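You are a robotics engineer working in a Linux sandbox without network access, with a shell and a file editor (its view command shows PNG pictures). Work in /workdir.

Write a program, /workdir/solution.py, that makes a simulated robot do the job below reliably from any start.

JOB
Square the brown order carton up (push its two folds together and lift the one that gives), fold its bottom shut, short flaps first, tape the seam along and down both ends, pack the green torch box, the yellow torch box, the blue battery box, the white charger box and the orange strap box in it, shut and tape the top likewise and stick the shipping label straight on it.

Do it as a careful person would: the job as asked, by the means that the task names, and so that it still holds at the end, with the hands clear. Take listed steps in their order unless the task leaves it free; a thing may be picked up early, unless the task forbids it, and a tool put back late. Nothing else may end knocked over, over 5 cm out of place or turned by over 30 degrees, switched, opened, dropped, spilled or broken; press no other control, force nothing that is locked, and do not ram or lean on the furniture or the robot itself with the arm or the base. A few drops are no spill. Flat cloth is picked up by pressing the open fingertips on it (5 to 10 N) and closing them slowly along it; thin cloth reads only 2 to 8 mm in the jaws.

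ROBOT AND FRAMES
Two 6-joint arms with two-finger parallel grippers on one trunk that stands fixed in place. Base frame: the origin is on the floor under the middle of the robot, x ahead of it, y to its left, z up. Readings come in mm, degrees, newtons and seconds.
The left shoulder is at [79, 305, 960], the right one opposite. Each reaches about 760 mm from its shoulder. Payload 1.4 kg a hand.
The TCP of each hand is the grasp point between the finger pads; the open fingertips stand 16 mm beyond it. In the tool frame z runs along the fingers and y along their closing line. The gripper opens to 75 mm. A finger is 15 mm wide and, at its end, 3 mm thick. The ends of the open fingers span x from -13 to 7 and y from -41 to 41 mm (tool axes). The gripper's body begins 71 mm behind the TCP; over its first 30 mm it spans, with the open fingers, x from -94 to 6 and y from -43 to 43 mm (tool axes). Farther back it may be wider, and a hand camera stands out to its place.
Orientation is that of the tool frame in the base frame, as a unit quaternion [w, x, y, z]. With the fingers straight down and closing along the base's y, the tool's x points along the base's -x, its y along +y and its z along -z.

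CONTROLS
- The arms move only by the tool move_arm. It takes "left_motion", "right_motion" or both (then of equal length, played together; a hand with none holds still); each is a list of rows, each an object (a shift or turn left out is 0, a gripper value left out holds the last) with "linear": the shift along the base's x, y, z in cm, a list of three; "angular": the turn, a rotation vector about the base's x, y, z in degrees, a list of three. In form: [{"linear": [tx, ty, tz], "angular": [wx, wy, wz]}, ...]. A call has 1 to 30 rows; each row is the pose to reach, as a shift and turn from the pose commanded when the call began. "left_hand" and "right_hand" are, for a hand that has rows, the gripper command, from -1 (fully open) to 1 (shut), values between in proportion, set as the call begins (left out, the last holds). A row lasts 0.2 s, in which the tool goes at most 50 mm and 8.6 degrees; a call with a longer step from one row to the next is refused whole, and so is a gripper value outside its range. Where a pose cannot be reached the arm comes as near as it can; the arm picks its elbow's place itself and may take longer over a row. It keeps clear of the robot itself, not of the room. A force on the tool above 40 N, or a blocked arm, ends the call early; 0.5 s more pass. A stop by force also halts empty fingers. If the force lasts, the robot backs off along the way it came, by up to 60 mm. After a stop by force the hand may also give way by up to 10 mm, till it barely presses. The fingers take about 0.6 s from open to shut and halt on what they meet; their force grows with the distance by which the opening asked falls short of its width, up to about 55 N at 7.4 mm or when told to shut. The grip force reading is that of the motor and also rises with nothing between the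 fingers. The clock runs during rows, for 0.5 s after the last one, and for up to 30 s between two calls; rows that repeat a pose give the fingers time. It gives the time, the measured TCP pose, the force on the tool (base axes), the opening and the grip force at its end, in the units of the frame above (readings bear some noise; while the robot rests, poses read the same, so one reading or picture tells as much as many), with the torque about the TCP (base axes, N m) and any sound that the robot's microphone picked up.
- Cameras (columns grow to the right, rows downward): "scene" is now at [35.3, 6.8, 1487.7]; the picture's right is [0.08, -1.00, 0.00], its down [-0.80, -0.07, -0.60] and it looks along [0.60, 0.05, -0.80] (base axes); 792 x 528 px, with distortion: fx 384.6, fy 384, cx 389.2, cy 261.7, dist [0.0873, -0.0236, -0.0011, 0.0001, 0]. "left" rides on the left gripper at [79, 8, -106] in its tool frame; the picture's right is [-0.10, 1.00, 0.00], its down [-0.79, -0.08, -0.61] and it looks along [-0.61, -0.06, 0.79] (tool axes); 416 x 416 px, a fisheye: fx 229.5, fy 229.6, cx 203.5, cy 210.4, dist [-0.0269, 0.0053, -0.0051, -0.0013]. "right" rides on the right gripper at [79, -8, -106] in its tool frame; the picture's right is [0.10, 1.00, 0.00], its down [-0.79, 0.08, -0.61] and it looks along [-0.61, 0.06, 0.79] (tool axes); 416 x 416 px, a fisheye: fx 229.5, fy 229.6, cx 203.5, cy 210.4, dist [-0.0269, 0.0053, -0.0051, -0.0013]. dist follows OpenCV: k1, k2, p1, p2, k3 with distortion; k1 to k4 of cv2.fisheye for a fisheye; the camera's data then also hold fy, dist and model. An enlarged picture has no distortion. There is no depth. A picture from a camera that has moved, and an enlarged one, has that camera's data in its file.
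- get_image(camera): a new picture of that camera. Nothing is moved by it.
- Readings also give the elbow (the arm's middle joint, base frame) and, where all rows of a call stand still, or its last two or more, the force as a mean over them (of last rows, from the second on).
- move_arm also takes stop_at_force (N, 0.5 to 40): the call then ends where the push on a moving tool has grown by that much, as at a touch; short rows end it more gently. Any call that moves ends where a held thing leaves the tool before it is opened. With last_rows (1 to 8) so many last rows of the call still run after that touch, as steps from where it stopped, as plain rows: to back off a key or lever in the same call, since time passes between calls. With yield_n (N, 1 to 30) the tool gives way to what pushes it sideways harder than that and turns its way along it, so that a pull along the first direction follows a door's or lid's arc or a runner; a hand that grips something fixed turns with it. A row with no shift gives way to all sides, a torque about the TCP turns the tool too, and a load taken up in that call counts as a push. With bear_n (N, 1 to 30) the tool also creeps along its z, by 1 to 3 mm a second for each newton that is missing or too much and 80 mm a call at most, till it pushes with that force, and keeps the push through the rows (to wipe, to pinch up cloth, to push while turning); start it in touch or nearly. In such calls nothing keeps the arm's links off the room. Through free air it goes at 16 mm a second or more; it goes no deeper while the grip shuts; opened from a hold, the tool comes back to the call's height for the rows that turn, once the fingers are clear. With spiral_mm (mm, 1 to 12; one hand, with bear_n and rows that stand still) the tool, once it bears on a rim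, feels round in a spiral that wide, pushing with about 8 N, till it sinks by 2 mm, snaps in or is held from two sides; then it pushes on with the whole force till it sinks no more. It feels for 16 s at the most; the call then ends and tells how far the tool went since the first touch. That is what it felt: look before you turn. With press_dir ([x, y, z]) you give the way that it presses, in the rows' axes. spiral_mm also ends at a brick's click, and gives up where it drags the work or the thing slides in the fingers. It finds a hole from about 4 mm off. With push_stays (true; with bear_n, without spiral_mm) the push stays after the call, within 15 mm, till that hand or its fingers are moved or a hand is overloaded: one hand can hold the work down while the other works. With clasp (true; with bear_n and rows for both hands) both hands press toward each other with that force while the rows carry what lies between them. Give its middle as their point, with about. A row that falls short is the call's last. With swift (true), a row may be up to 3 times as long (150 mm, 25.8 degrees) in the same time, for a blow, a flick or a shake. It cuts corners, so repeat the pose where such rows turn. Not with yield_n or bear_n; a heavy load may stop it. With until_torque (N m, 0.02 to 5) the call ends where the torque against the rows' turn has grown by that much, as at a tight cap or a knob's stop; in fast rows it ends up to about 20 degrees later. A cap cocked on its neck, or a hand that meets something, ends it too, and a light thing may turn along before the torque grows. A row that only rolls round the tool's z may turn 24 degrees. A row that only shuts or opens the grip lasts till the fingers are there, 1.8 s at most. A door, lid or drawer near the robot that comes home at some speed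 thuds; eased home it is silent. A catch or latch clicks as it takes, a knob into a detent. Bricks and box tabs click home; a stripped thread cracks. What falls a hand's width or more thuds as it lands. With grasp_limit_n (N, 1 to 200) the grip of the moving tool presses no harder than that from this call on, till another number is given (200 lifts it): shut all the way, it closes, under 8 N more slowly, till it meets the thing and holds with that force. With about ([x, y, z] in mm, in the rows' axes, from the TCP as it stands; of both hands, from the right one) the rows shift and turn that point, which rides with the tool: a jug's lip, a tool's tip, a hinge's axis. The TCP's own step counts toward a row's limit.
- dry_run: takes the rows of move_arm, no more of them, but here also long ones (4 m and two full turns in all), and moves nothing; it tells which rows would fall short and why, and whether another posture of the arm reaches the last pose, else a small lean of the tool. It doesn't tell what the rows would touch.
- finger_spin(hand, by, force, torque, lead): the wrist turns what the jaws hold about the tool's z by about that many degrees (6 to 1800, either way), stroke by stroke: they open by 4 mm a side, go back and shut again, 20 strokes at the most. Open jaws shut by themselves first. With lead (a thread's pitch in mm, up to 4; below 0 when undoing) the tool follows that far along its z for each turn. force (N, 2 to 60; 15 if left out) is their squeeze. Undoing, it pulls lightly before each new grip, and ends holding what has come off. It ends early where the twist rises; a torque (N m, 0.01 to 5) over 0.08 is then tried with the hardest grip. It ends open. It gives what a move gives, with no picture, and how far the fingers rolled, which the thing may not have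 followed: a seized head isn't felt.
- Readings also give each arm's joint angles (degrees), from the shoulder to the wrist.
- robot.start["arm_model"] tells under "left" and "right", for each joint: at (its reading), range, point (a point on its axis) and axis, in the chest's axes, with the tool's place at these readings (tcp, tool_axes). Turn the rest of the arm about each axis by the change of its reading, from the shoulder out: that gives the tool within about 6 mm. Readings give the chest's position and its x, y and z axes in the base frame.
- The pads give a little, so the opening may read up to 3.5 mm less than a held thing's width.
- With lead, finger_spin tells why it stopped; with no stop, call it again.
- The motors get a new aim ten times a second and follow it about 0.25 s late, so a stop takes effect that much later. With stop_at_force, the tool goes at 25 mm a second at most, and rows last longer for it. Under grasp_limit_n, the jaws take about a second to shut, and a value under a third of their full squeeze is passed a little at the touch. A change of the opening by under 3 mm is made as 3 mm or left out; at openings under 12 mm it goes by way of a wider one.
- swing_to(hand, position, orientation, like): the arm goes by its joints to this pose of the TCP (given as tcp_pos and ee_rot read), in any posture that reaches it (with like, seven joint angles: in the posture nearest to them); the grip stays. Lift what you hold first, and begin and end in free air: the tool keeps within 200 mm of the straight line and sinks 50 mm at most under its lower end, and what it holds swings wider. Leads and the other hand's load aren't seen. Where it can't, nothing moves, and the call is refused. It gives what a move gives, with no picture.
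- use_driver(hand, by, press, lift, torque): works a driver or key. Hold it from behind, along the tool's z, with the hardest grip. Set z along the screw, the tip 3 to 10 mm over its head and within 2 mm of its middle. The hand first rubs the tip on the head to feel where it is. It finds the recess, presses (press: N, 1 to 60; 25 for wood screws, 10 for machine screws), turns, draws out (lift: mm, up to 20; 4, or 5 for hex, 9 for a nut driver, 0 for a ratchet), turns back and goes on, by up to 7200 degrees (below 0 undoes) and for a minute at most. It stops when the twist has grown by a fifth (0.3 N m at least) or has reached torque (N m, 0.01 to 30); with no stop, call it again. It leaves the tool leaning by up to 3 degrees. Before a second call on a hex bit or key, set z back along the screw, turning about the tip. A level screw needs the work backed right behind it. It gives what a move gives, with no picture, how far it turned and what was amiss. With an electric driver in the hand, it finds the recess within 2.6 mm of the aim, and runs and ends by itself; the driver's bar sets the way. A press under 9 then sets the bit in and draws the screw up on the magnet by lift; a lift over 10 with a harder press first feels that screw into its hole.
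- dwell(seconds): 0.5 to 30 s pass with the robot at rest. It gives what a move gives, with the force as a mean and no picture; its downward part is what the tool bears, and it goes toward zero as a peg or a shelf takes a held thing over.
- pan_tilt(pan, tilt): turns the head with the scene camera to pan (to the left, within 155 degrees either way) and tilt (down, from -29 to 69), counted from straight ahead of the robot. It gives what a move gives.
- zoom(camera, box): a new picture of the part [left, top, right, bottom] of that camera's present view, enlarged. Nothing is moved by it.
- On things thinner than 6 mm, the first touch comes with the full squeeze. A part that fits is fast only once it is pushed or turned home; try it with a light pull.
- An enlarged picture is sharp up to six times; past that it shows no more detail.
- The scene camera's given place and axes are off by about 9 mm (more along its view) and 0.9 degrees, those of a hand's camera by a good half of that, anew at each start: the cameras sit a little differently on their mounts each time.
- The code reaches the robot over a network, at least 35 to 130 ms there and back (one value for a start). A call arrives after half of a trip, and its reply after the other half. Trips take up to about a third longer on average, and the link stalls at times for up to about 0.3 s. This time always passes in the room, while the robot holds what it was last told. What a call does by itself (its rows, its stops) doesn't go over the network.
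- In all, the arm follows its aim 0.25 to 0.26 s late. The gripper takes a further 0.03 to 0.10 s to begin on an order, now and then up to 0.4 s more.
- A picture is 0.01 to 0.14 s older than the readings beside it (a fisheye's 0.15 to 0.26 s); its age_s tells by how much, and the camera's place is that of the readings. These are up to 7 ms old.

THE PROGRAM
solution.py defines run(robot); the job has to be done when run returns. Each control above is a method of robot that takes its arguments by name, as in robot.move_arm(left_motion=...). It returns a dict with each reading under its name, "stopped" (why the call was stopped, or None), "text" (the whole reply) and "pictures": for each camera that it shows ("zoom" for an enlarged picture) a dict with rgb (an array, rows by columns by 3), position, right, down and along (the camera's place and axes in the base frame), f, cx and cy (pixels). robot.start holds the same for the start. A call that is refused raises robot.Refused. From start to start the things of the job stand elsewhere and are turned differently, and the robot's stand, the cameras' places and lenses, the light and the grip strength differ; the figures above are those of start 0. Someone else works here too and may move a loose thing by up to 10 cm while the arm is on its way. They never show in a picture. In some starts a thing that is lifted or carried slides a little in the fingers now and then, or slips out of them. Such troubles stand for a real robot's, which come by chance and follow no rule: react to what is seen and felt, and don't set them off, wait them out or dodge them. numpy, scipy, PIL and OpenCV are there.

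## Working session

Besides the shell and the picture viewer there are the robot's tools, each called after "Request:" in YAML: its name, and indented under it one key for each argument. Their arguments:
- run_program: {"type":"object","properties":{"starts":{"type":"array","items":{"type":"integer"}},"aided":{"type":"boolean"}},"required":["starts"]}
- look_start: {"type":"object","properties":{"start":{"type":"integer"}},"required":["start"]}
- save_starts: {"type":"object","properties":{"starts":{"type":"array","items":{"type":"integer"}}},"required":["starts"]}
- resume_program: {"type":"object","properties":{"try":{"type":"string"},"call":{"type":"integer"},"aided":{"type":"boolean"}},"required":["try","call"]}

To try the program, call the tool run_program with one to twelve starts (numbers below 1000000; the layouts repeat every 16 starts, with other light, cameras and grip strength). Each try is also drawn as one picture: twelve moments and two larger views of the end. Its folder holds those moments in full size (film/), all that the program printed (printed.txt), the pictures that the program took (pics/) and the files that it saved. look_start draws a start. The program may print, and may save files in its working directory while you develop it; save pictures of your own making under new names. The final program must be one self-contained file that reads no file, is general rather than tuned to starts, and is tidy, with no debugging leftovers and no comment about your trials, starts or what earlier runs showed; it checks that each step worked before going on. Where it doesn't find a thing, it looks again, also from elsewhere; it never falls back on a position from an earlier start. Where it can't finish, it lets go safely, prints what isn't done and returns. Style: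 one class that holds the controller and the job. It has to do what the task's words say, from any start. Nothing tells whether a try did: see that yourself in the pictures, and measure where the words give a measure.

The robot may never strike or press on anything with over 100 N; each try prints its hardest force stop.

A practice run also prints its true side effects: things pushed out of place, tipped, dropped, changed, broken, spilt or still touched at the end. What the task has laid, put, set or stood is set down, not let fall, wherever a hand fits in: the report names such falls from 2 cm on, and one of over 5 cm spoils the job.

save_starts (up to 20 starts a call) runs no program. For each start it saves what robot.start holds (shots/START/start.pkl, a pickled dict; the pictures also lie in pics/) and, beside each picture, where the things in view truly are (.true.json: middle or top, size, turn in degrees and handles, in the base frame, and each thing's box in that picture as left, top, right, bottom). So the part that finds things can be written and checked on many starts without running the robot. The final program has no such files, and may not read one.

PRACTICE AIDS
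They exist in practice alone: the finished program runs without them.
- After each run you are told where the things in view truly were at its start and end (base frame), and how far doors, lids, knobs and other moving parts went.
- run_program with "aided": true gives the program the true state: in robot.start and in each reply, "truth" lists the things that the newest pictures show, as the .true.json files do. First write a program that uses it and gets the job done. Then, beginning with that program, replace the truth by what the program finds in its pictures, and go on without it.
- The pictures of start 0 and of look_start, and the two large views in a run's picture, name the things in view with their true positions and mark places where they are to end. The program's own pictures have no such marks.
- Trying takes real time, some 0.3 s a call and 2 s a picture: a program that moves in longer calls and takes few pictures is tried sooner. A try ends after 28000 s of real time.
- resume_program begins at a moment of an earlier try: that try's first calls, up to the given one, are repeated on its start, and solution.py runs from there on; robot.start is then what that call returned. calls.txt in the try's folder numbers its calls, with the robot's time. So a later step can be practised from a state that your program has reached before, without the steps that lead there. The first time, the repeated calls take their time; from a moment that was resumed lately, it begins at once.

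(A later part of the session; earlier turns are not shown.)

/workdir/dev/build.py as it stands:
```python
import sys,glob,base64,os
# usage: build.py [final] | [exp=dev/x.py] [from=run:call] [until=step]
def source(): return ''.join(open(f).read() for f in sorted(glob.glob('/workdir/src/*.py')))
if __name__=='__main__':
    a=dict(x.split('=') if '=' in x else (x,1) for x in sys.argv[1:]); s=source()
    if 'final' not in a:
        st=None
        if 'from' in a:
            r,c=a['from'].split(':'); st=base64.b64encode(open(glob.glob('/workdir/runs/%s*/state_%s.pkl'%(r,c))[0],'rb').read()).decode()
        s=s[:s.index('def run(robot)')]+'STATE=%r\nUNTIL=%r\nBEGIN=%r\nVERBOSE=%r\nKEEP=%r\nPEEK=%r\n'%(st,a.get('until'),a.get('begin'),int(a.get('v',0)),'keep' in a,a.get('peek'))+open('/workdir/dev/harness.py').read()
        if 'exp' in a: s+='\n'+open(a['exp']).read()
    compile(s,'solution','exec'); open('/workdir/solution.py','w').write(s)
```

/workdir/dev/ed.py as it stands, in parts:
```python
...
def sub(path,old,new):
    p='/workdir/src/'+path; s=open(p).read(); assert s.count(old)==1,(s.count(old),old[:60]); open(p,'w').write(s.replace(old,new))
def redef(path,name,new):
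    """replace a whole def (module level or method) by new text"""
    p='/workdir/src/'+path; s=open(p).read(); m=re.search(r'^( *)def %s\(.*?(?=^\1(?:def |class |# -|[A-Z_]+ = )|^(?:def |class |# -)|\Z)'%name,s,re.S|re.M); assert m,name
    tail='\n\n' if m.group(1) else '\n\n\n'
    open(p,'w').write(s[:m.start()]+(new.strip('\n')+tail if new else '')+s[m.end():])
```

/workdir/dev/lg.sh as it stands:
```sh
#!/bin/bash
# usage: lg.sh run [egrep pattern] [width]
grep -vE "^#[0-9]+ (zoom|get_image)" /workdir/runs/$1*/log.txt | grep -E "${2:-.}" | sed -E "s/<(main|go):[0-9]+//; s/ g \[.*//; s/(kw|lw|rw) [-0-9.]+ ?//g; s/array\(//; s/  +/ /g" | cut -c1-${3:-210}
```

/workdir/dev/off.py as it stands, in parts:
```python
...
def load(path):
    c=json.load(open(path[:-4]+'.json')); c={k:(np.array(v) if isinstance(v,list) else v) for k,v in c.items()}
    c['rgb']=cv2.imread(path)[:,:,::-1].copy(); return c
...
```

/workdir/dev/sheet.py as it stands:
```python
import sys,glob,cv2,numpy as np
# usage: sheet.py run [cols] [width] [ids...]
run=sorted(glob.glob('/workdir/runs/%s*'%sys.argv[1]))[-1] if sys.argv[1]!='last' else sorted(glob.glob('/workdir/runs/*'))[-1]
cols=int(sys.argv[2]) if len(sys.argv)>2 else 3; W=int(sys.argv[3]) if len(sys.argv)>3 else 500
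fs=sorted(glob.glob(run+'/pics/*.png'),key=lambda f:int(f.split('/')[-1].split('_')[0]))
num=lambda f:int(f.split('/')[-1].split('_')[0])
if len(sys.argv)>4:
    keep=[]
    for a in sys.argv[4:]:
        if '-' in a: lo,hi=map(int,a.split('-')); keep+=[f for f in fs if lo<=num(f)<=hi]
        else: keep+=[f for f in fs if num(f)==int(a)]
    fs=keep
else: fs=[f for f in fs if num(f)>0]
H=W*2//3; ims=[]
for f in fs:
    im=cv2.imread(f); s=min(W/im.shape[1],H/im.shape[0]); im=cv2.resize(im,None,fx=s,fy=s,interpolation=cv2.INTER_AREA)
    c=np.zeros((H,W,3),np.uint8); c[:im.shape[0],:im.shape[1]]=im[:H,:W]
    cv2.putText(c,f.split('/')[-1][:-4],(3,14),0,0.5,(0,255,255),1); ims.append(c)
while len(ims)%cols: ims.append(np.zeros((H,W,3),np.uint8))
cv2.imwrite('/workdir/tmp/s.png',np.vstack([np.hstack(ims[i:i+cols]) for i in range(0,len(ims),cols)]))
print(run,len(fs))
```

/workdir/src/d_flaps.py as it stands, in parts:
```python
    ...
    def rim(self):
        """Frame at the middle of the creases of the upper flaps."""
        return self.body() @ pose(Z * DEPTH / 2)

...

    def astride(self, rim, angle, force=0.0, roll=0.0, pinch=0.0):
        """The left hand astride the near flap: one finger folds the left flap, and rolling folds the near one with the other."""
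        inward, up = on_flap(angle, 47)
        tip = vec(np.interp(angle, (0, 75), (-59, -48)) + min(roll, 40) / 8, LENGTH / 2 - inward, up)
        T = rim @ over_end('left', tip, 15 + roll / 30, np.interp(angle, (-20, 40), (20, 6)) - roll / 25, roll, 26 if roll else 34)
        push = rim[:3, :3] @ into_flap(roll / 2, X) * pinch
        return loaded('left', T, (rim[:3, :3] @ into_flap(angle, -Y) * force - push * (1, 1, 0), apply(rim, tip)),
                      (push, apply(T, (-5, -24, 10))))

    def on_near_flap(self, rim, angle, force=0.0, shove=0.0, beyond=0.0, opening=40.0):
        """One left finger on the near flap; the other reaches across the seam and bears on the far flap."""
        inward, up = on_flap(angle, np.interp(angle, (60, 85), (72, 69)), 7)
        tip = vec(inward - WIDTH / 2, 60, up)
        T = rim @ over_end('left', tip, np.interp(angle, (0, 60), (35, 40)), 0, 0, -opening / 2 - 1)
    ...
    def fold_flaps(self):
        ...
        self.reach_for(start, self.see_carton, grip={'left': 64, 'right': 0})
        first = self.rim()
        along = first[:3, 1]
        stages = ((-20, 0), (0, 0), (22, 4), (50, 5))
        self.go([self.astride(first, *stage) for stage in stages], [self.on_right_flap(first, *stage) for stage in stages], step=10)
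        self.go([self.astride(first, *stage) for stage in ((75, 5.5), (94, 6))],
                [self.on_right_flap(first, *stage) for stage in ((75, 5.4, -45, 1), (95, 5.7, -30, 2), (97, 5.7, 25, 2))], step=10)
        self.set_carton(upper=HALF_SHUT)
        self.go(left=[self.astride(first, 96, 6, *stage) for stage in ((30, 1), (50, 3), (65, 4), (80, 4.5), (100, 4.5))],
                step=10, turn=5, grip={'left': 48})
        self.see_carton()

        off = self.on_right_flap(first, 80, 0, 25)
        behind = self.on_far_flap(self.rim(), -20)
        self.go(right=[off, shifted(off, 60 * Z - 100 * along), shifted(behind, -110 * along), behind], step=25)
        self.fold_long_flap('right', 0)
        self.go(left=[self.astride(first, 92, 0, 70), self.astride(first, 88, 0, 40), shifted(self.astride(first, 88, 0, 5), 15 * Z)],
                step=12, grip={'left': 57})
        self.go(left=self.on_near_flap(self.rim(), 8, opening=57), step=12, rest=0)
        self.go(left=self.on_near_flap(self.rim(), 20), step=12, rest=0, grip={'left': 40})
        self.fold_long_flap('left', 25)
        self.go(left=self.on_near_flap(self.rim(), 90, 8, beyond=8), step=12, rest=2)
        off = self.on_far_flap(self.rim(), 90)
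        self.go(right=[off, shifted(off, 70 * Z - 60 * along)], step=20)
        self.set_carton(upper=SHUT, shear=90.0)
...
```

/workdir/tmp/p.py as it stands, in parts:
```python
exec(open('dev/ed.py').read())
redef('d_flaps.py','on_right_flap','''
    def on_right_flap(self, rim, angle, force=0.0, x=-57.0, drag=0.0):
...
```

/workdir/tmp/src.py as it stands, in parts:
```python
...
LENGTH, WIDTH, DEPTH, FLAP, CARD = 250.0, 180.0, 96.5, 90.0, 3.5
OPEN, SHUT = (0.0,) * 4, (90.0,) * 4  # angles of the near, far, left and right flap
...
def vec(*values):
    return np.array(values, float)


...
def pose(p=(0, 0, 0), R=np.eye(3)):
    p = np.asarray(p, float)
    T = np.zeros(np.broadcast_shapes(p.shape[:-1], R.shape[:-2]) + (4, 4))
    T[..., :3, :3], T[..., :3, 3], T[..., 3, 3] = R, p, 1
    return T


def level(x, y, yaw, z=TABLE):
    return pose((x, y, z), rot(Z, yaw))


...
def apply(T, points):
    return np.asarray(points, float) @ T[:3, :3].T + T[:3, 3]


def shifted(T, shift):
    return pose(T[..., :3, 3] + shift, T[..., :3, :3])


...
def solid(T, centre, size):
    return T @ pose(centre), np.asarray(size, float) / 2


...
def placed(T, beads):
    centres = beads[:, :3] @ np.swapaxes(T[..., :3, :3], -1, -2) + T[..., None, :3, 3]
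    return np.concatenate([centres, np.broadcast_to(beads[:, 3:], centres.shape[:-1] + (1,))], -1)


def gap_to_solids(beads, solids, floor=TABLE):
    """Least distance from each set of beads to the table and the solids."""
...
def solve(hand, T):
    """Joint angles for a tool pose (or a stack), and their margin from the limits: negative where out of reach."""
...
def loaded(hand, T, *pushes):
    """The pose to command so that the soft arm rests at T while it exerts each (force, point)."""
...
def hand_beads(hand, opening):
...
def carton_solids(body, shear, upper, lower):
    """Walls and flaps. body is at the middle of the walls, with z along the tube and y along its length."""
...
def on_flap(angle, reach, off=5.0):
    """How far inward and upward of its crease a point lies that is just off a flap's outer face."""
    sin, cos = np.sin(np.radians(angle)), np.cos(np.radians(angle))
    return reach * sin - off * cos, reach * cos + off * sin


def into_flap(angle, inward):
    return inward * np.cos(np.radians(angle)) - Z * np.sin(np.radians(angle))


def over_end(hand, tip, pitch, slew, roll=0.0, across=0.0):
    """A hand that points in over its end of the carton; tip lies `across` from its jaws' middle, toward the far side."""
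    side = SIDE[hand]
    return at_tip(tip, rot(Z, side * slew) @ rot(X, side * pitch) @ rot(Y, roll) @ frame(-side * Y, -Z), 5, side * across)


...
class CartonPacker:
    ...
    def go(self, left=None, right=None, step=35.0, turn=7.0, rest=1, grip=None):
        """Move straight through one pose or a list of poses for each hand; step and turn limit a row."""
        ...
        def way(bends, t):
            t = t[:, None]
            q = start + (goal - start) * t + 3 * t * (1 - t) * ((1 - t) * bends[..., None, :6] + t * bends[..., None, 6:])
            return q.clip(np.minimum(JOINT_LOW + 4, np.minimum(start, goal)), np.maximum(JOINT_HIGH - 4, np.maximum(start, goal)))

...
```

```bash
cd /workdir; dev/lg.sh 077 "fold_flaps" 230 | head -60; cat dev/e42.py
```

```text
#96 fold_flaps:1129 l p [340.9 99.3 969. ] lag [ -6.8 -3. -11.4] F [-1.6 5.2 4.4] w 48.0 q [ 12 -8 140 -5 25 -34]
#96 fold_flaps:1129 r p [ 377.2 -111.4 973.4] lag [-7.5 11.5 -2.7] F [ 0.6 -5.1 1.4] w 0.0 q [ 15 8 105 49 42 -66]
#97 peek fold_flaps:1129 (([336.0, -5.0, 879.0], -88.0, 90), 'kbf 0 fbf 0 lbf 40.5 ltf 0 rbf 36.5 rtf -0 ') 0
#98 fold_flaps:1130 l p [349.7 85.9 932.2] lag [-16.7 6.6 -26.6] F [-0.3 -0.2 3.8] w 48.0 q [ 14 0 144 -19 29 -30]
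#98 fold_flaps:1130 r p [468.4 -88.9 936.3] lag [ -7.2 -9.2 -21. ] F [-2. -0.1 3.6] w 0.0 q [ 16 28 86 47 44 -67]
#99 peek fold_flaps:1130 (([332.0, -5.0, 879.0], -88.0, 90), 'kbf 0 fbf 0 lbf 87.9 rbf 91.3 rtf -0 ') 0
#100 fold_flaps:1133 l p [392.4 80.6 949. ] lag [ -5.1 9.7 -39.2] F [-1.5 0. 8.4] w 48.0 q [ 9 21 119 3 25 44]
#101 peek fold_flaps:1133 (([357.0, -4.0, 879.0], -88.0, 91), 'kbf 0 fbf 52.5 lbf 91.8 rbf 89.3 rtf -0 ') 0
#103 fold_flaps:1139 r p [ 572.5 -87.1 1000.3] lag [ 0.3 -0.4 2.4] F [1.5 0. 0.5] w 0.0 q [ 9 47 49 52 30 -54]
#104 peek fold_flaps:1139 (([357.0, -4.0, 879.0], -88.0, 91), 'kbf 0.1 fbf 52.5 lbf 91.6 ltf 0 rbf 86.7 ') 0
#105 fold_flaps:1140 r p [480.8 -77.4 938.2] lag [-33.5 -16.9 -44.5] F [ 4.7 0.1 10.7] w 0.0 q [ 19 34 73 56 51 -67]
#106 peek fold_flaps:1140 (([354.0, -4.0, 879.0], -89.0, 91), 'kbf 90.3 fbf 52.5 lbf 91.3 rbf 90 rtf -0 ') 0
#107 fold_flaps:1141 l p [351.9 85.3 957.1] lag [-2.8 -2.4 2.3] F [3.6 0.1 0.8] w 57.1 q [ 14 -3 139 -12 28 -26]
#108 peek fold_flaps:1141 (([347.0, -4.0, 879.0], -89.0, 91), 'kbf 90.3 fbf 19 lbf 90 rbf 90 rtf -0 ') 0
#110 fold_flaps:1146 l p [ 387.8 62.1 1014.6] lag [ 0.3 -1. -0.5] F [ 1.2 -0.9 0.4] w 57.1 q [ 21 9 96 46 41 -55]
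#111 peek fold_flaps:1146 (([347.0, -4.0, 879.0], -89.0, 91), 'kbf 90.3 fbf 22.4 lbf 90 rbf 90 rtf -0 ') 0
#112 fold_flaps:1148 l p [442.5 66.8 938. ] lag [-31.3 31.8 -60.5] F [ 1.3 -0.2 15.2] w 40.1 q [ 20 25 89 44 46 -59]
#113 peek fold_flaps:1148 (([349.0, -4.0, 879.0], -89.0, 91), 'kbf 90.3 fbf 90.3 lbf 90 ltf 0 rbf 90 ') 0
#114 fold_flaps:1150 r p [ 472. -127.9 1020. ] lag [ 0.9 0.7 -0.6] F [-2.7 0. -0.6] w 0.0 q [ 12 34 56 81 46 -77]
#115 peek fold_flaps:1150 (([348.0, -4.0, 879.0], -89.0, 91), 'kbf 90.3 fbf 90.3 lbf 90 ltf 0 rbf 90 ') 0
SPREAD,HOLD=35,6
def main(c):
    global SPREAD,HOLD
    c.spread_flaps(); c.call('dwell',seconds=5); c.peek('later')
    SPREAD,HOLD=50,6
    c.spread_flaps(); c.call('dwell',seconds=5); c.peek('later')
```

```bash
cd /workdir; grep -E "zoom" runs/091*/log.txt | sed -E "s/<[a-z_<>]+:[0-9]+//g" | cut -c1-200; python3 - <<'E'
import json,glob
f=sorted(glob.glob('/workdir/runs/091*/pics/412_zoom.json'))[0]
print(open(f).read()[:1500])
E
ls runs/091*/ runs/091*/film
```

```text
#340 zoom close_up:766 (([534.0, 5.0, 790.0], -89.0, 90), 'ktf -1.6 kw 90.4 lbf 89.7 ltf 0 lw 89.6 rbf 89.7 rtf -0 rw 89.6')
#344 zoom close_up:766 (([534.0, 5.0, 790.0], -89.0, 90), 'ktf 55.8 kw 90.4 ftf -3.2 ltf 87.6 lw 89.6 rbf 89.7 rtf 88.4 rw 89.6')
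#347 zoom close_up:766 (([534.0, 5.0, 790.0], -89.0, 90), 'ktf 55.7 kw 90.4 ftf 27.4 lbf 89.7 ltf 87.6 lw 89.6 rtf 88.1 rw 89.6')
#349 zoom close_up:766 (([534.0, 5.0, 790.0], -89.0, 90), 'ktf 55.7 kw 90.4 ftf 30.3 lbf 89.7 ltf 87.6 lw 89.6 rtf 88.1 rw 89.6')
#351 zoom close_up:766 (([534.0, 5.0, 790.0], -89.0, 90), 'ktf 55.7 kw 90.4 ftf 30.4 lbf 89.7 ltf 87.6 lw 89.6 rtf 88.1 rw 89.6')
#353 zoom close_up:766 (([534.0, 5.0, 790.0], -89.0, 90), 'ktf 55.7 kw 90.4 ftf 30.4 lbf 89.7 ltf 87.6 lw 89.6 rtf 88.1 rw 89.6')
#355 zoom close_up:766 (([534.0, 5.0, 790.0], -89.0, 90), 'ktf 55.7 kw 90.4 ftf 30.5 lbf 89.7 ltf 87.6 lw 89.6 rtf 88.1 rw 89.6')
#357 zoom close_up:766 (([534.0, 5.0, 790.0], -89.0, 90), 'ktf 55.7 kw 90.4 ftf 30.5 lbf 89.7 ltf 87.6 lw 89.6 rtf 88.1 rw 89.6')
#359 zoom close_up:766 (([534.0, 5.0, 790.0], -89.0, 90), 'ktf 55.8 kw 90.4 ftf 30.7 lbf 89.7 ltf 87.6 lw 89.6 rtf 88.1 rw 89.6')
{"position": [35.4, -0.0, 1487.8], "right": [0.0006, -1.0, -0.0001], "down": [-0.7999, -0.0004, -0.6002], "along": [0.6002, 0.0004, -0.7999], "f": 813.2, "cx": 389.4, "cy": 174.3, "age_s": 0.124}
runs/091_start9/:
calls.txt
film
film.png
log.txt
pics
printed.txt
solution.py
state_337.pkl
state_338.pkl
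state_339.pkl
state_340.pkl
state_341.pkl
state_342.pkl
state_343.pkl
state_344.pkl
state_345.pkl
state_346.pkl
state_347.pkl
state_348.pkl
state_349.pkl
state_350.pkl
state_351.pkl
state_352.pkl
state_353.pkl
state_354.pkl
state_355.pkl
state_356.pkl
state_357.pkl
state_358.pkl
state_359.pkl
state_360.pkl

runs/091_start9/film:
00_626s.png
01_626s.png
02_626s.png
03_659s.png
04_659s.png
05_659s.png
06_659s.png
07_659s.png
08_659s.png
09_661s.png
10_661s.png
11_661s.png
```

View /workdir/runs/091_start9/pics/412_zoom.png

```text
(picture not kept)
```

```bash
cd /workdir; cat dev/ed.py; python3 - <<'E'
import sys; sys.path.insert(0,'dev')
from ed import *
redef('d_flaps.py','astride','''    def astride(self, rim, angle, force=0.0, roll=0.0, pinch=0.0, opening=64.0):
        """The left hand astride the near flap: one finger folds the left flap, and rolling folds the near one with the other."""
        inward, up = on_flap(angle, 47)
        tip = vec(np.interp(angle, (0, 75), (-59, -48)) + min(roll, 40) / 8 + max(0, 48 - opening) / 2, LENGTH / 2 - inward, up)
        T = rim @ over_end('left', tip, 15 + roll / 30, np.interp(angle, (-20, 40), (20, 6)) - roll / 25, roll, opening / 2 + 2)
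        push = rim[:3, :3] @ into_flap(roll / 2, X) * pinch
        return loaded('left', T, (rim[:3, :3] @ into_flap(angle, -Y) * force - push * (1, 1, 0), apply(rim, tip)),
                      (push, apply(T, (-5, -opening / 2, 10))))
''')
sub('d_flaps.py','''        self.go(left=[self.astride(first, 96, 6, *stage) for stage in ((30, 1), (50, 3), (65, 4), (80, 4.5), (100, 4.5))],
                step=10, turn=5, grip={'left': 48})
''','''        self.go(left=[self.astride(first, 96, 6, *stage, 48) for stage in ((30, 1), (50, 3), (65, 4), (80, 4.5), (100, 4.5))],
                step=10, turn=5, grip={'left': 48})
        self.go(left=self.astride(first, 96, 8.5, 100, 5, 34), step=6, rest=2, grip={'left': 34})
''')
sub('d_flaps.py','''[self.astride(first, 92, 0, 70), self.astride(first, 88, 0, 40), shifted(self.astride(first, 88, 0, 5), 15 * Z)]''',
'''[self.astride(first, 92, 0, 70, 0, 48), self.astride(first, 88, 0, 40, 0, 48), shifted(self.astride(first, 88, 0, 5, 0, 48), 15 * Z)]''')
E
python3 dev/build.py from=087:337 until=13 peek=fold_flaps
```

```text
import re,sys
def sub(path,old,new):
    p='/workdir/src/'+path; s=open(p).read(); assert s.count(old)==1,(s.count(old),old[:60]); open(p,'w').write(s.replace(old,new))
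def redef(path,name,new):
    """replace a whole def (module level or method) by new text"""
    p='/workdir/src/'+path; s=open(p).read(); m=re.search(r'^( *)def %s\(.*?(?=^\1(?:def |class |# -|[A-Z_]+ = )|^(?:def |class |# -)|\Z)'%name,s,re.S|re.M); assert m,name
    tail='\n\n' if m.group(1) else '\n\n\n'
    open(p,'w').write(s[:m.start()]+(new.strip('\n')+tail if new else '')+s[m.end():])
```

Request:
resume_program:
  try: "087_start9"
  call: 337
  aided: true

```text
start 9: the program ran to its end; ended at 670 s after 36 calls; force stops 0; side effects: od carton left top is still touched; od carton back top is still touched; od carton front top is still touched; picture: runs/092_start9/film.png
truly, at the start (base frame, mm): brown order carton middle [399.0, 126.0, 742.0], turned -87.0 degrees; green torch box middle [551.0, 375.0, 776.0], turned -128.0 degrees; brown order carton inside top [357.0, 124.0, 833.0], turned -87.0 degrees; yellow torch box middle [480.0, 431.0, 776.0], turned -128.0 degrees; blue battery box middle [450.0, 521.0, 759.0], turned -128.0 degrees; white charger box middle [385.0, 440.0, 765.0], turned -128.0 degrees; orange strap box middle [363.0, 524.0, 760.0], turned -128.0 degrees; shipping label middle [488.0, -412.0, 823.0], turned -83.0 degrees; brown order carton back bottom flap middle [314.0, -58.0, 752.0], turned to 0.0 degrees (shut 90.0, open 0.0); brown order carton front bottom flap middle [305.0, 122.0, 742.0], turned to 0.0 degrees (shut 90.0, open 0.0); brown order carton back wall middle [407.0, -54.0, 752.0], turned to 178.0 degrees (shut 90.0, open 0.0); brown order carton left bottom flap middle [308.0, 157.0, 749.0], turned to 0.0 degrees (shut 90.0, open 0.0); order board middle [457.0, 449.0, 744.0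], turned -128.0 degrees; brown order carton left wall middle [397.0, 161.0, 749.0], turned to 2.0 degrees (shut 90.0, open 0.0); brown order carton back top flap middle [501.0, -49.0, 752.0], turned to 0.0 degrees (shut 90.0, open 0.0); brown order carton left top flap middle [487.0, 165.0, 749.0], turned to 0.0 degrees (shut 90.0, open 0.0)
truly, at the end (base frame, mm): brown order carton middle [536.0, 4.0, 790.0], turned -90.0 degrees; green torch box middle [506.0, -17.0, 775.0], turned 90.0 degrees; brown order carton inside top [444.0, 4.0, 748.0], turned -90.0 degrees; yellow torch box middle [382.0, -6.0, 775.0], turned 90.0 degrees; blue battery box middle [444.0, -48.0, 758.0], turned 89.0 degrees; white charger box middle [446.0, 44.0, 764.0], turned 89.0 degrees; orange strap box middle [445.0, -50.0, 781.0], turned 92.0 degrees; shipping label middle [488.0, -412.0, 823.0], turned -83.0 degrees; brown order carton left top flap middle [444.0, 84.0, 835.0], turned to 88.7 degrees (shut 90.0, open 0.0); brown order carton front top flap middle [509.0, 4.0, 875.0], turned to 36.4 degrees (shut 90.0, open 0.0); brown order carton back top flap middle [394.0, 2.0, 856.0], turned to 66.3 degrees (shut 90.0, open 0.0); brown order carton right top flap middle [444.0, -78.0, 835.0], turned to 88.6 degrees (shut 90.0, open 0.0); brown order carton left wall middle [443.0, 130.0, 790.0], turned to 89.6 degrees (shut 90.0, open 0.0); brown order carton left bottom flap middle [444.0, 84.0, 745.0], turned to 89.8 degrees (shut 90.0, open 0.0); brown order carton back wall middle [352.0, 2.0, 790.0], turned to 90.4 degrees (shut 90.0, open 0.0); brown order carton right wall middle [444.0, -124.0, 790.0], turned to 89.6 degrees (shut 90.0, open 0.0)
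truly, parts that move: brown order carton back bottom flap turns from 90 (shut) to 0 (open) degrees: 0 at the start, 0 to 90 on the way, 90 at the end; brown order carton front bottom flap turns from 90 (shut) to 0 (open) degrees: 0 at the start, 0 to 90 on the way, 90 at the end; brown order carton back wall turns from 90 (shut) to 0 (open) degrees: 178 at the start, 90.4 to 178 on the way, 90.4 at the end; brown order carton left bottom flap turns from 90 (shut) to 0 (open) degrees: 0 at the start, 0 to 89.8 on the way, 89.8 at the end; brown order carton left wall turns from 90 (shut) to 0 (open) degrees: 2 at the start, 2 to 89.6 on the way, 89.6 at the end; brown order carton back top flap turns from 90 (shut) to 0 (open) degrees: 0 at the start, -1.6 to 66.3 on the way, 66.3 at the end; brown order carton left top flap turns from 90 (shut) to 0 (open) degrees: 0 at the start, 0 to 88.7 on the way, 88.7 at the end; brown order carton front top flap turns from 90 (shut) to 0 (open) degrees: -3.2 at the start, -3.2 to 36.4 on the way, 36.4 at the end
#347 ! fold_flaps:1235<main:1683 ['stopped in row 3 (left hand): the held thing left the tool; the commanded pose is now the measured one']
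#371 FAILED RuntimeError('a long flap does not go down') fold_long_flap:1200<fold_flaps:1241<go:1670<work:1589<main:1683<run:1688
#371 END step 12 t=666 cpu=3
```

```bash
cd /workdir; grep -E "zoom|fold_fl|push" runs/092*/log.txt | grep -v "see_carton\|peek" | sed -E "s/<[a-z_<>]+:[0-9]+//g; s/(kw|lw|rw|lbf|rbf) [-0-9.]+ ?//g" | cut -c1-170; ls runs/092*/pics | tail -12
```

```text
#340 zoom close_up:766 (([534.0, 5.0, 790.0], -89.0, 90), 'ktf -1.6 ltf 0 rtf -0 ')
#341 fold_flaps:1229 l p [349.5 102.1 881.1] lag [ -6.1  -0.2 -12.3] F [-1.8  4.   4.7] w 64.3 q [ 10  12 145 -24  21 -40]
#341 fold_flaps:1229 r p [ 390.5 -102.7  886.4] lag [-8.3  9.5 -5.4] F [-0.6 -5.   2. ] w 0.0 q [ 16  16 116  28  41 -63]
#343 fold_flaps:1230 l p [362.2  92.7 843.8] lag [-17.9   6.  -22.6] F [-0.7 -0.1  3.9] w 64.3 q [ 12  22 146 -39  26 -35]
#343 fold_flaps:1230 r p [487.  -86.2 850.9] lag [-12.8  -9.  -22.9] F [-1.8 -0.4  4.4] w 0.0 q [ 16  37  93  29  45 -65]
#345 fold_flaps:1233 l p [401.6  85.9 866.9] lag [  4.2  11.3 -45.3] F [-5.5  1.6 12.5] w 47.3 q [  8  38 115   0  21  40]
#347 ! fold_flaps:1235 ['stopped in row 3 (left hand): the held thing left the tool; the commanded pose is now the measured one']
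#348 fold_flaps:1235 l p [412.8  87.8 856.5] lag [ -3.4  15.7 -55. ] F [-8.4  1.6 15.6] w 33.4 q [  8  40 113  -1  23  38]
#348 fold_flaps:1235 r p [485.6 -88.1 848. ] lag [-11.4  -7.  -19.9] F [ 0.6 -0.1  5.1] w 0.0 q [ 16  37  93  29  46 -65]
#349 fold_flaps:1235 l p [412.8  87.8 856.5] lag [ -3.4  15.7 -55. ] F [-8.4  1.6 15.6] w 33.4 q [  8  40 113  -1  23  38]
#351 zoom close_up:766 (([536.0, 4.0, 790.0], -90.0, 90), 'ktf 66.1 ftf -3.1 ltf 88.7 rtf 89.9 ')
#352 fold_flaps:1240 r p [570.9 -68.3 909.7] lag [-3.2 10.1  5. ] F [ 2.6 -2.5 -0.7] w 0.0 q [ 12  45  73  23  34 -46]
#354 push:1188 r p [508.  -61.5 905.5] lag [-31.4  11.5  -3.8] F [ 5.5 -1.5  0.6] w 0.0 q [ 16  39  80  34  38 -52]
#355 zoom close_up:766 (([536.0, 4.0, 790.0], -90.0, 90), 'kbf 90 ktf 66.2 ftf 29.1 ltf 88.7 rtf 88.6')
#356 push:1188 r p [500.3 -56.3 900.1] lag [-51.3   0.8 -23.5] F [ 7.1 -1.2  3.9] w 0.0 q [ 20  37  79  39  49 -60]
#357 zoom close_up:766 (([536.0, 4.0, 790.0], -90.0, 90), 'ktf 66.2 ftf 36 ltf 88.7 rtf 88.6 ')
#358 push:1188 r p [499.5 -55.4 899.5] lag [-61.7  -0.1 -32.6] F [ 7.4 -2.6  6.3] w 0.0 q [ 21  37  79  41  51 -62]
#359 zoom close_up:766 (([536.0, 4.0, 790.0], -90.0, 90), 'ktf 66.2 ftf 36.1 ltf 88.7 rtf 88.6 ')
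#360 push:1188 r p [499.1 -55.3 899.4] lag [-69.2  -0.5 -34.3] F [ 7.8 -2.8  6.8] w 0.0 q [ 21  37  79  41  51 -62]
#361 zoom close_up:766 (([536.0, 4.0, 790.0], -90.0, 90), 'ktf 66.2 ftf 36.1 ltf 88.7 rtf 88.6 ')
#362 push:1188 r p [498.6 -55.4 899.6] lag [-76.2  -0.1 -35.6] F [ 6.4 -2.7  7.5] w 0.0 q [ 21  37  79  41  52 -62]
#363 zoom close_up:766 (([536.0, 4.0, 790.0], -90.0, 90), 'ktf 66.2 ftf 36.1 ltf 88.7 rtf 88.6 ')
#364 push:1188 r p [498.2 -55.2 899.6] lag [-83.3  -0.3 -36.3] F [ 9.3 -2.8  7.1] w 0.0 q [ 21  37  79  40  52 -62]
#365 zoom close_up:766 (([536.0, 4.0, 790.0], -90.0, 90), 'ktf 66.2 ftf 36.1 ltf 88.7 rtf 88.6 ')
#366 push:1188 r p [497.8 -54.9 899.1] lag [-90.4  -0.6 -36.3] F [ 9.9 -1.9  7.4] w 0.0 q [ 21  37  79  40  52 -61]
#367 zoom close_up:766 (([536.0, 4.0, 790.0], -90.0, 90), 'ktf 66.2 ftf 36.2 ltf 88.7 rtf 88.6 ')
#368 push:1188 r p [497.4 -54.9 898.9] lag [-97.5  -0.8 -36.9] F [ 9.4 -1.6  6.6] w 0.0 q [ 21  37  79  40  52 -61]
#369 zoom close_up:766 (([536.0, 4.0, 790.0], -90.0, 90), 'ktf 66.2 ftf 36.2 ltf 88.7 rtf 88.6 ')
#370 push:1188 r p [497.  -54.6 898.9] lag [-104.6   -1.4  -37.4] F [12.  -2.4  6.9] w 0.0 q [ 21  37  80  40  52 -61]
#371 zoom close_up:766 (([536.0, 4.0, 790.0], -90.0, 90), 'ktf 66.3 ftf 36.3 ltf 88.7 rtf 88.6 ')
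#371 FAILED RuntimeError('a long flap does not go down') fold_long_flap:1200
419_zoom.json
419_zoom.png
421_zoom.json
421_zoom.png
423_zoom.json
423_zoom.png
425_zoom.json
425_zoom.png
427_zoom.json
427_zoom.png
428_scene.json
428_scene.png
```

```bash
cd /workdir; python3 - <<'E'
import pickle,glob,numpy as np
np.set_printoptions(precision=1,suppress=True)
for run,rng in (('091',range(344,360,2)),('092',range(351,371,2))):
  for c in rng:
    try: d=pickle.load(open(glob.glob(f'runs/{run}*/state_{c}.pkl')[0],'rb'))
    except Exception as e: print(e); continue
    r=d['reading']; print(run,c,r['left_tcp_pos'],r['left_ft_force'],r['left_moment'],r['left_joint angles'] if 'left_joint angles' in r else '')
E
python3 dev/sheet.py 092 1 1100 427
```

```text
091 344 [401.6, 86.1, 867.1] [-8.2, 0.2, 13.6] [0.56, -0.45, 0.24] [7.8, 38.3, 0.0, 114.7, -0.4, 20.6, 40.3]
091 346 [401.6, 86.0, 867.3] [-5.4, 0.9, 12.5] [0.54, -0.44, 0.18] [7.8, 38.2, 0.0, 114.7, -0.4, 20.5, 40.4]
091 348 [401.7, 86.0, 867.3] [-5.4, -0.3, 12.4] [0.43, -0.41, 0.25] [7.8, 38.2, 0.0, 114.7, -0.4, 20.5, 40.4]
091 350 [401.7, 86.1, 867.3] [-6.6, -0.1, 11.8] [0.38, -0.46, 0.29] [7.8, 38.2, 0.0, 114.7, -0.4, 20.5, 40.4]
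091 352 [401.7, 86.1, 867.3] [-5.1, 1.0, 12.3] [0.41, -0.48, 0.32] [7.8, 38.2, 0.0, 114.7, -0.4, 20.5, 40.4]
091 354 [401.7, 86.1, 867.3] [-6.1, 0.7, 11.6] [0.39, -0.44, 0.35] [7.8, 38.3, 0.0, 114.7, -0.4, 20.5, 40.4]
091 356 [401.7, 86.1, 867.3] [-5.9, 1.5, 12.7] [0.31, -0.44, 0.34] [7.8, 38.3, 0.0, 114.7, -0.4, 20.5, 40.4]
091 358 [401.6, 86.1, 867.3] [-5.6, 1.2, 11.7] [0.22, -0.43, 0.38] [7.7, 38.3, 0.0, 114.7, -0.4, 20.5, 40.4]
092 351 [412.8, 87.8, 856.5] [-8.4, 1.6, 15.6] [0.48, -0.86, 0.02] [7.5, 39.9, 0.0, 112.9, -1.1, 22.5, 38.2]
092 353 [412.8, 87.9, 856.5] [-8.0, 1.2, 16.6] [0.36, -0.85, 0.11] [7.5, 39.9, 0.0, 112.9, -1.1, 22.5, 38.2]
092 355 [412.8, 87.9, 856.5] [-8.5, 2.3, 16.6] [0.61, -0.93, 0.09] [7.5, 39.9, 0.0, 112.9, -1.1, 22.5, 38.1]
092 357 [412.8, 87.9, 856.5] [-7.3, 2.0, 14.9] [0.41, -0.89, 0.22] [7.5, 39.9, 0.0, 112.9, -1.1, 22.5, 38.1]
092 359 [412.9, 87.9, 856.5] [-8.9, 2.3, 15.6] [0.34, -0.88, 0.14] [7.5, 39.9, 0.0, 112.9, -1.1, 22.5, 38.1]
092 361 [412.9, 87.9, 856.5] [-7.5, 2.5, 15.5] [0.39, -0.91, 0.15] [7.5, 39.9, 0.0, 112.9, -1.1, 22.5, 38.1]
092 363 [412.9, 87.9, 856.5] [-8.5, 2.3, 15.8] [0.35, -0.89, 0.18] [7.5, 39.9, 0.0, 112.9, -1.1, 22.5, 38.1]
092 365 [412.9, 87.9, 856.5] [-8.0, 2.5, 16.4] [0.36, -0.93, 0.25] [7.5, 39.9, 0.0, 112.9, -1.1, 22.5, 38.1]
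092 367 [412.9, 87.9, 856.5] [-8.4, 1.3, 16.5] [0.29, -0.93, 0.27] [7.5, 39.9, 0.0, 112.9, -1.1, 22.5, 38.1]
092 369 [412.9, 87.9, 856.5] [-8.3, 1.8, 16.1] [0.28, -0.96, 0.32] [7.5, 39.9, 0.0, 112.9, -1.1, 22.5, 38.1]
/workdir/runs/092_start9 1
```

View /workdir/tmp/s.png

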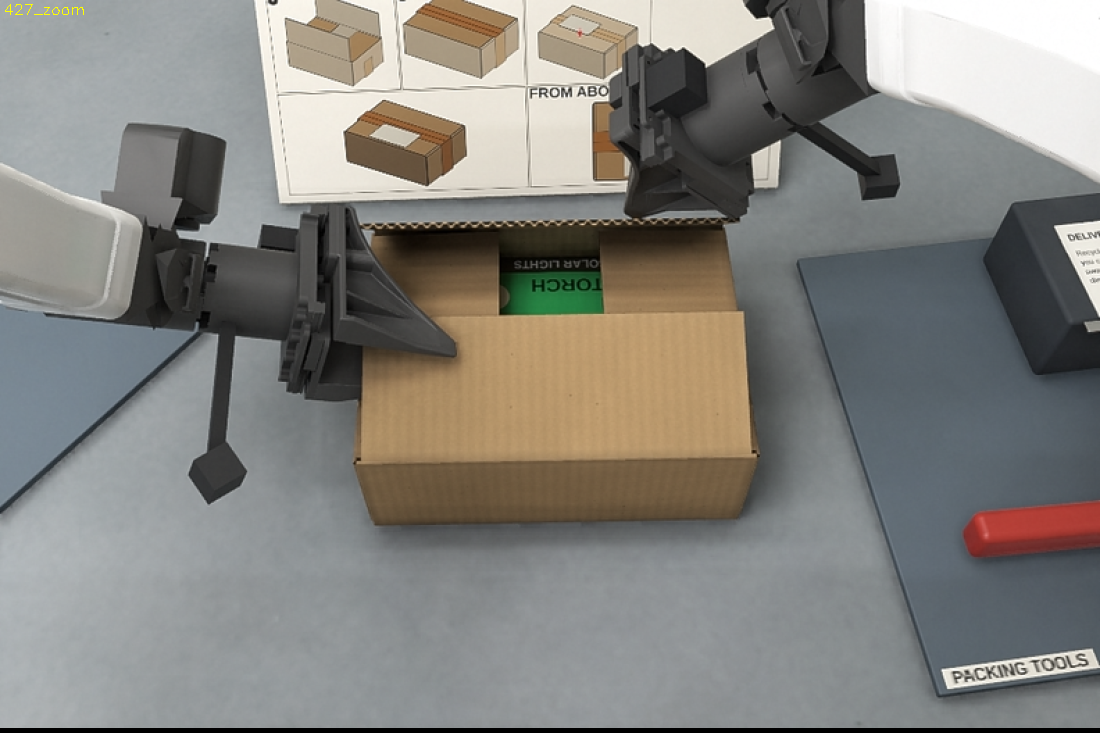

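```bash
cd /workdir; cat dev/off.py | head -60; cat > tmp/t9.py <<'E'
import sys; sys.path.insert(0,'dev')
from off import *
rim=level(445,0,1,838)
def flap(which,angle):
    up=[0,0,0,0]; up[which]=angle
    return carton_solids(rim@pose(-Z*DEPTH/2),90,up,SHUT)[1+3*which]
for op,na in ((48,56),(34,66)):
  for pitch in (18,12):
    for slew in (2,8,14,20,26):
      for x in (-43,):
        tip=vec(x+(48-op)/2,LENGTH/2-48,0)
        T=rim@over_end('left',tip,pitch,slew,100,op/2+2)
        B=placed(T,hand_beads('left',op)); q,m=solve('left',T)
        far=[gap_to_solids(B,[flap(1,a)],0) for a in range(0,91,10)]
        n=len(hand_beads('left',op)); hb=hand_beads('left',op)
        inner=B[(hb[:,1]>op/2-1)&(hb[:,2]>-60)]; outer=B[(hb[:,1]<-op/2+1)&(hb[:,2]>-60)]
        print(op,pitch,slew,x,'far',np.round(far).astype(int),'inner-near %.0f outer-near %.0f'%(gap_to_solids(inner,[flap(0,na)],0),gap_to_solids(outer,[flap(0,na)],0)),'wall %.0f'%gap_to_solids(B,[solid(rim,(0,125,-50),(180,4,92))],0),q.round(),round(float(m)))
E
python3 tmp/t9.py
```

```text
"""offline helpers: exec(open('dev/off.py').read())"""
import sys,time,json,glob,pickle,os
sys.path.insert(0,'/workdir/dev'); import build
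open('/workdir/tmp/src.py','w').write(build.source()); exec(compile(build.source(),'/workdir/tmp/src.py','exec')); np.set_printoptions(precision=1,suppress=True,linewidth=220)
def load(path):
    c=json.load(open(path[:-4]+'.json')); c={k:(np.array(v) if isinstance(v,list) else v) for k,v in c.items()}
    c['rgb']=cv2.imread(path)[:,:,::-1].copy(); return c
def put(im,name='/workdir/tmp/s.png'): cv2.imwrite(name,np.ascontiguousarray(im[:,:,::-1]))
def quat(R): x,y,z,w=Rotation.from_matrix(R).as_quat(); return [w,x,y,z]
class Fake:
    """ideal arms; zooms are cut from one picture"""
    Refused=KeyError
    def __init__(s,view=None):
        s.view=view; s.T={h:forward(h,PARKED) for h in HANDS}; s.w={h:0 for h in HANDS}; s.t=0; s.hook=None; s.start=s.reply()
    def reply(s,**k):
        r=dict(stopped=None,text='',clock=s.t,**k)
        for h in HANDS: r.update({h+'_tcp_pos':s.T[h][:3,3].copy(),h+'_ee_rot':quat(s.T[h][:3,:3]),h+'_grip_width':s.w[h],h+'_ft_force':[0,0,0]})
        return r
    def move_arm(s,**k):
        A=dict(s.T); n=len(k.get('left_motion') or k.get('right_motion')); assert n<=30
        for h in HANDS:
            if h+'_hand' in k: s.w[h]=37.5*(1-k[h+'_hand'])
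        for i in range(n):
            for h in HANDS:
                if h+'_motion' in k:
                    r=k[h+'_motion'][i]; T=pose(A[h][:3,3]+10*np.array(r['linear']),from_rotvec(r['angular'])@A[h][:3,:3])
                    assert rows_between(s.T[h],T,50,8.6)<=1.0001; s.T[h]=T
            if s.hook: s.hook([h for h in HANDS if h+'_motion' in k])
        s.t+=n*.2+.5; return s.reply()
    def dwell(s,seconds): s.t+=seconds; return s.reply()
    def pan_tilt(s,**k): return s.reply()
    def get_image(s,camera): return s.reply(pictures={camera:s.view})
    def zoom(s,camera,box):
        v=s.view; k=792/(box[2]-box[0]); z={a:v[a] for a in('position','right','down','along')}; z.update(f=v['f']*k,cx=(v['cx']-box[0])*k,cy=(v['cy']-box[1])*k)
        u,w=np.meshgrid(np.arange(792.),np.arange(528.)); P=v['position']+100*(((u-z['cx'])/z['f'])[...,None]*v['right']+((w-z['cy'])/z['f'])[...,None]*v['down']+v['along'])
        uv=project(v,P).astype(np.float32); z['rgb']=cv2.remap(v['rgb'],uv[...,0],uv[...,1],cv2.INTER_CUBIC); return s.reply(pictures={'zoom':z})
def overlay(view,score,parts):
    im=view['rgb'].copy(); o=outline(view,parts)>127; im[cv2.morphologyEx(o.astype(np.uint8),cv2.MORPH_GRADIENT,np.ones((2,2)))>0]=(255,0,255)
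    s=np.repeat((127+127*score).astype(np.uint8)[...,None],3,2); s[cv2.morphologyEx(o.astype(np.uint8),cv2.MORPH_GRADIENT,np.ones((2,2)))>0]=(255,0,0)
    return np.hstack([im,s])
def revive(run,call):
    c=CartonPacker(Fake()); r=c.robot; vars(c).update(pickle.load(open(glob.glob('/workdir/runs/%s*/state_%s.pkl'%(run,call))[0],'rb'))); c.robot=r; return c
def pic(c,run,n):
    """the view as the program had it (zooms: needs calls made with the same head)"""
    f=glob.glob('/workdir/runs/%s*/pics/%03d_*.png'%(run,n))[0]; raw=load(f)
    if 'zoom' not in f: c.robot.view=raw; return c.overview()
    v=halved(remounted(raw,c.mount)); val=chroma(v); H,W=val.shape[:2]; u,w=np.meshgrid(np.arange(W*1.),np.arange(H*1.)); L,_=sampled(c.head,c.head['lights'],on_plane(v,np.stack([u,w],-1),760))
    un=c.unhidden(v); return dict(v,tones=tones(val,c.tint,L[...,1]+np.median((val[...,2]-L[...,0])[un>0])),unhidden=un,print=3 if v['f']<600 else 5)
48 18 2 -43 far [35 23 10 -2 -5 -2  4 15  0 -5] inner-near 10 outer-near -4 wall -4 [  8.  39. 114.  -3.  21.  42.] 19
48 18 8 -43 far [43 32 20  9  3  3  6 16  5  2] inner-near 7 outer-near -3 wall -2 [  8.  36. 123. -20.  24.  54.] 22
48 18 14 -43 far [53 41 30 19 12 10  8 17 11  9] inner-near 4 outer-near -3 wall -0 [  8.  35. 130. -34.  29.  64.] 27
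48 18 20 -43 far [63 52 40 28 21 15 12 19 18 15] inner-near 1 outer-near -4 wall 0 [  8.  33. 135. -45.  34.  71.] 32
48 18 26 -43 far [73 62 50 38 30 20 17 22 24 22] inner-near -2 outer-near -6 wall 0 [  9.  33. 141. -54.  40.  77.] 34
48 12 2 -43 far [37 26 15  6  1  1  0 12  5 -5] inner-near 14 outer-near -5 wall -9 [  7.  42. 117. -18.  16.  50.] 14
48 12 8 -43 far [46 36 26 16 10  6  3 13  9  2] inner-near 11 outer-near -4 wall -6 [  7.  40. 125. -38.  20.  64.] 18
48 12 14 -43 far [57 47 36 26 19 12  8 14 14  9] inner-near 8 outer-near -4 wall -5 [  7.  40. 132. -52.  25.  73.] 23
48 12 20 -43 far [67 58 47 36 28 18 13 17 20 15] inner-near 5 outer-near -7 wall -4 [  7.  39. 137. -62.  31.  79.] 26
48 12 26 -43 far [78 68 57 46 36 24 19 22 26 22] inner-near 2 outer-near -6 wall -4 [  8.  39. 142. -71.  37.  84.] 17
34 18 2 -43 far [ 31  22  12   3  -1  -3 -10   4  -1  -6] inner-near 3 outer-near -2 wall -4 [  7.  41. 112.  -2.  21.  41.] 19
34 18 8 -43 far [41 32 22 14  8  4 -6  3  2 -2] inner-near 1 outer-near -4 wall -2 [  7.  38. 121. -20.  24.  53.] 22
34 18 14 -43 far [51 42 33 23 17  8 -2  4  7  4] inner-near -1 outer-near -5 wall -0 [  7.  36. 128. -34.  28.  63.] 26
34 18 20 -43 far [61 52 43 33 25 13  4  6 12 10] inner-near -3 outer-near -5 wall 0 [  8.  35. 134. -46.  34.  71.] 32
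34 18 26 -43 far [72 63 53 43 33 19 10 11 18 16] inner-near -5 outer-near -4 wall 0 [  9.  35. 139. -55.  39.  77.] 33
34 12 2 -43 far [ 33  26  17  10   5   3 -11   0   3  -7] inner-near 8 outer-near -4 wall -9 [  7.  44. 115. -17.  15.  49.] 13
34 12 8 -43 far [44 36 28 20 14  7 -6 -1  6 -2] inner-near 6 outer-near -5 wall -6 [  6.  42. 124. -37.  19.  63.] 17
34 12 14 -43 far [54 47 38 30 23 12  0  1 10  4] inner-near 4 outer-near -7 wall -5 [  7.  42. 130. -52.  24.  72.] 22
34 12 20 -43 far [65 57 49 40 32 18  7  6 15 10] inner-near 2 outer-near -6 wall -4 [  7.  41. 135. -63.  30.  79.] 25
34 12 26 -43 far [76 68 59 49 38 24 13 12 19 16] inner-near -1 outer-near -5 wall -4 [  8.  41. 140. -71.  37.  83.] 17
```

```bash
cd /workdir; python3 - <<'E'
import sys; sys.path.insert(0,'dev')
from ed import *
redef('d_flaps.py','astride','''    def astride(self, rim, angle, force=0.0, roll=0.0, pinch=0.0):
        """The left hand astride the near flap: one finger folds the left flap, and rolling folds the near one with the other.

        As it rolls, the hand slews so that the broad roots of its fingers stay out of the far flap's way.
        """
        inward, up = on_flap(angle, 47)
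        tip = vec(np.interp(angle, (0, 75), (-59, -48)) + min(roll, 40) / 8, LENGTH / 2 - inward, up)
        slew = np.interp(angle, (-20, 40), (20, 6)) + np.interp(roll, (40, 100), (0, 13))
        T = rim @ over_end('left', tip, 15 + roll / 40, slew, roll, 26 if roll else 34)
        push = rim[:3, :3] @ into_flap(roll / 2, X) * pinch
        return loaded('left', T, (rim[:3, :3] @ into_flap(angle, -Y) * force - push * (1, 1, 0), apply(rim, tip)),
                      (push, apply(T, (-5, -24, 10))))
''')
sub('d_flaps.py','''        self.go(left=[self.astride(first, 96, 6, *stage, 48) for stage in ((30, 1), (50, 3), (65, 4), (80, 4.5), (100, 4.5))],
                step=10, turn=5, grip={'left': 48})
        self.go(left=self.astride(first, 96, 8.5, 100, 5, 34), step=6, rest=2, grip={'left': 34})
''','''        self.go(left=[self.astride(first, 96, 6, *stage) for stage in ((30, 1), (50, 3), (65, 4), (80, 4.5), (100, 5.5))],
                step=10, turn=5, grip={'left': 48})
''')
sub('d_flaps.py','''[self.astride(first, 92, 0, 70, 0, 48), self.astride(first, 88, 0, 40, 0, 48), shifted(self.astride(first, 88, 0, 5, 0, 48), 15 * Z)]''','''[self.astride(first, 92, 0, 70), self.astride(first, 88, 0, 40), shifted(self.astride(first, 88, 0, 5), 15 * Z)]''')
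E
cat > dev/fl.sh <<'E'
#!/bin/bash
grep -E "zoom|${2:-fold_fl|push}|FAIL|END|!" /workdir/runs/$1*/log.txt | grep -v "see_carton \|peek" | sed -E "s/<[a-z_<>]+:[0-9]+//g; s/(kw|lw|rw) [-0-9.]+ ?//g; s/zoom close_up:[0-9]+//; s/  +/ /g" | cut -c1-${3:-170}
E
chmod +x dev/fl.sh; python3 dev/build.py from=087:337 until=13 peek=fold_flaps
```

```text
(no output)
```

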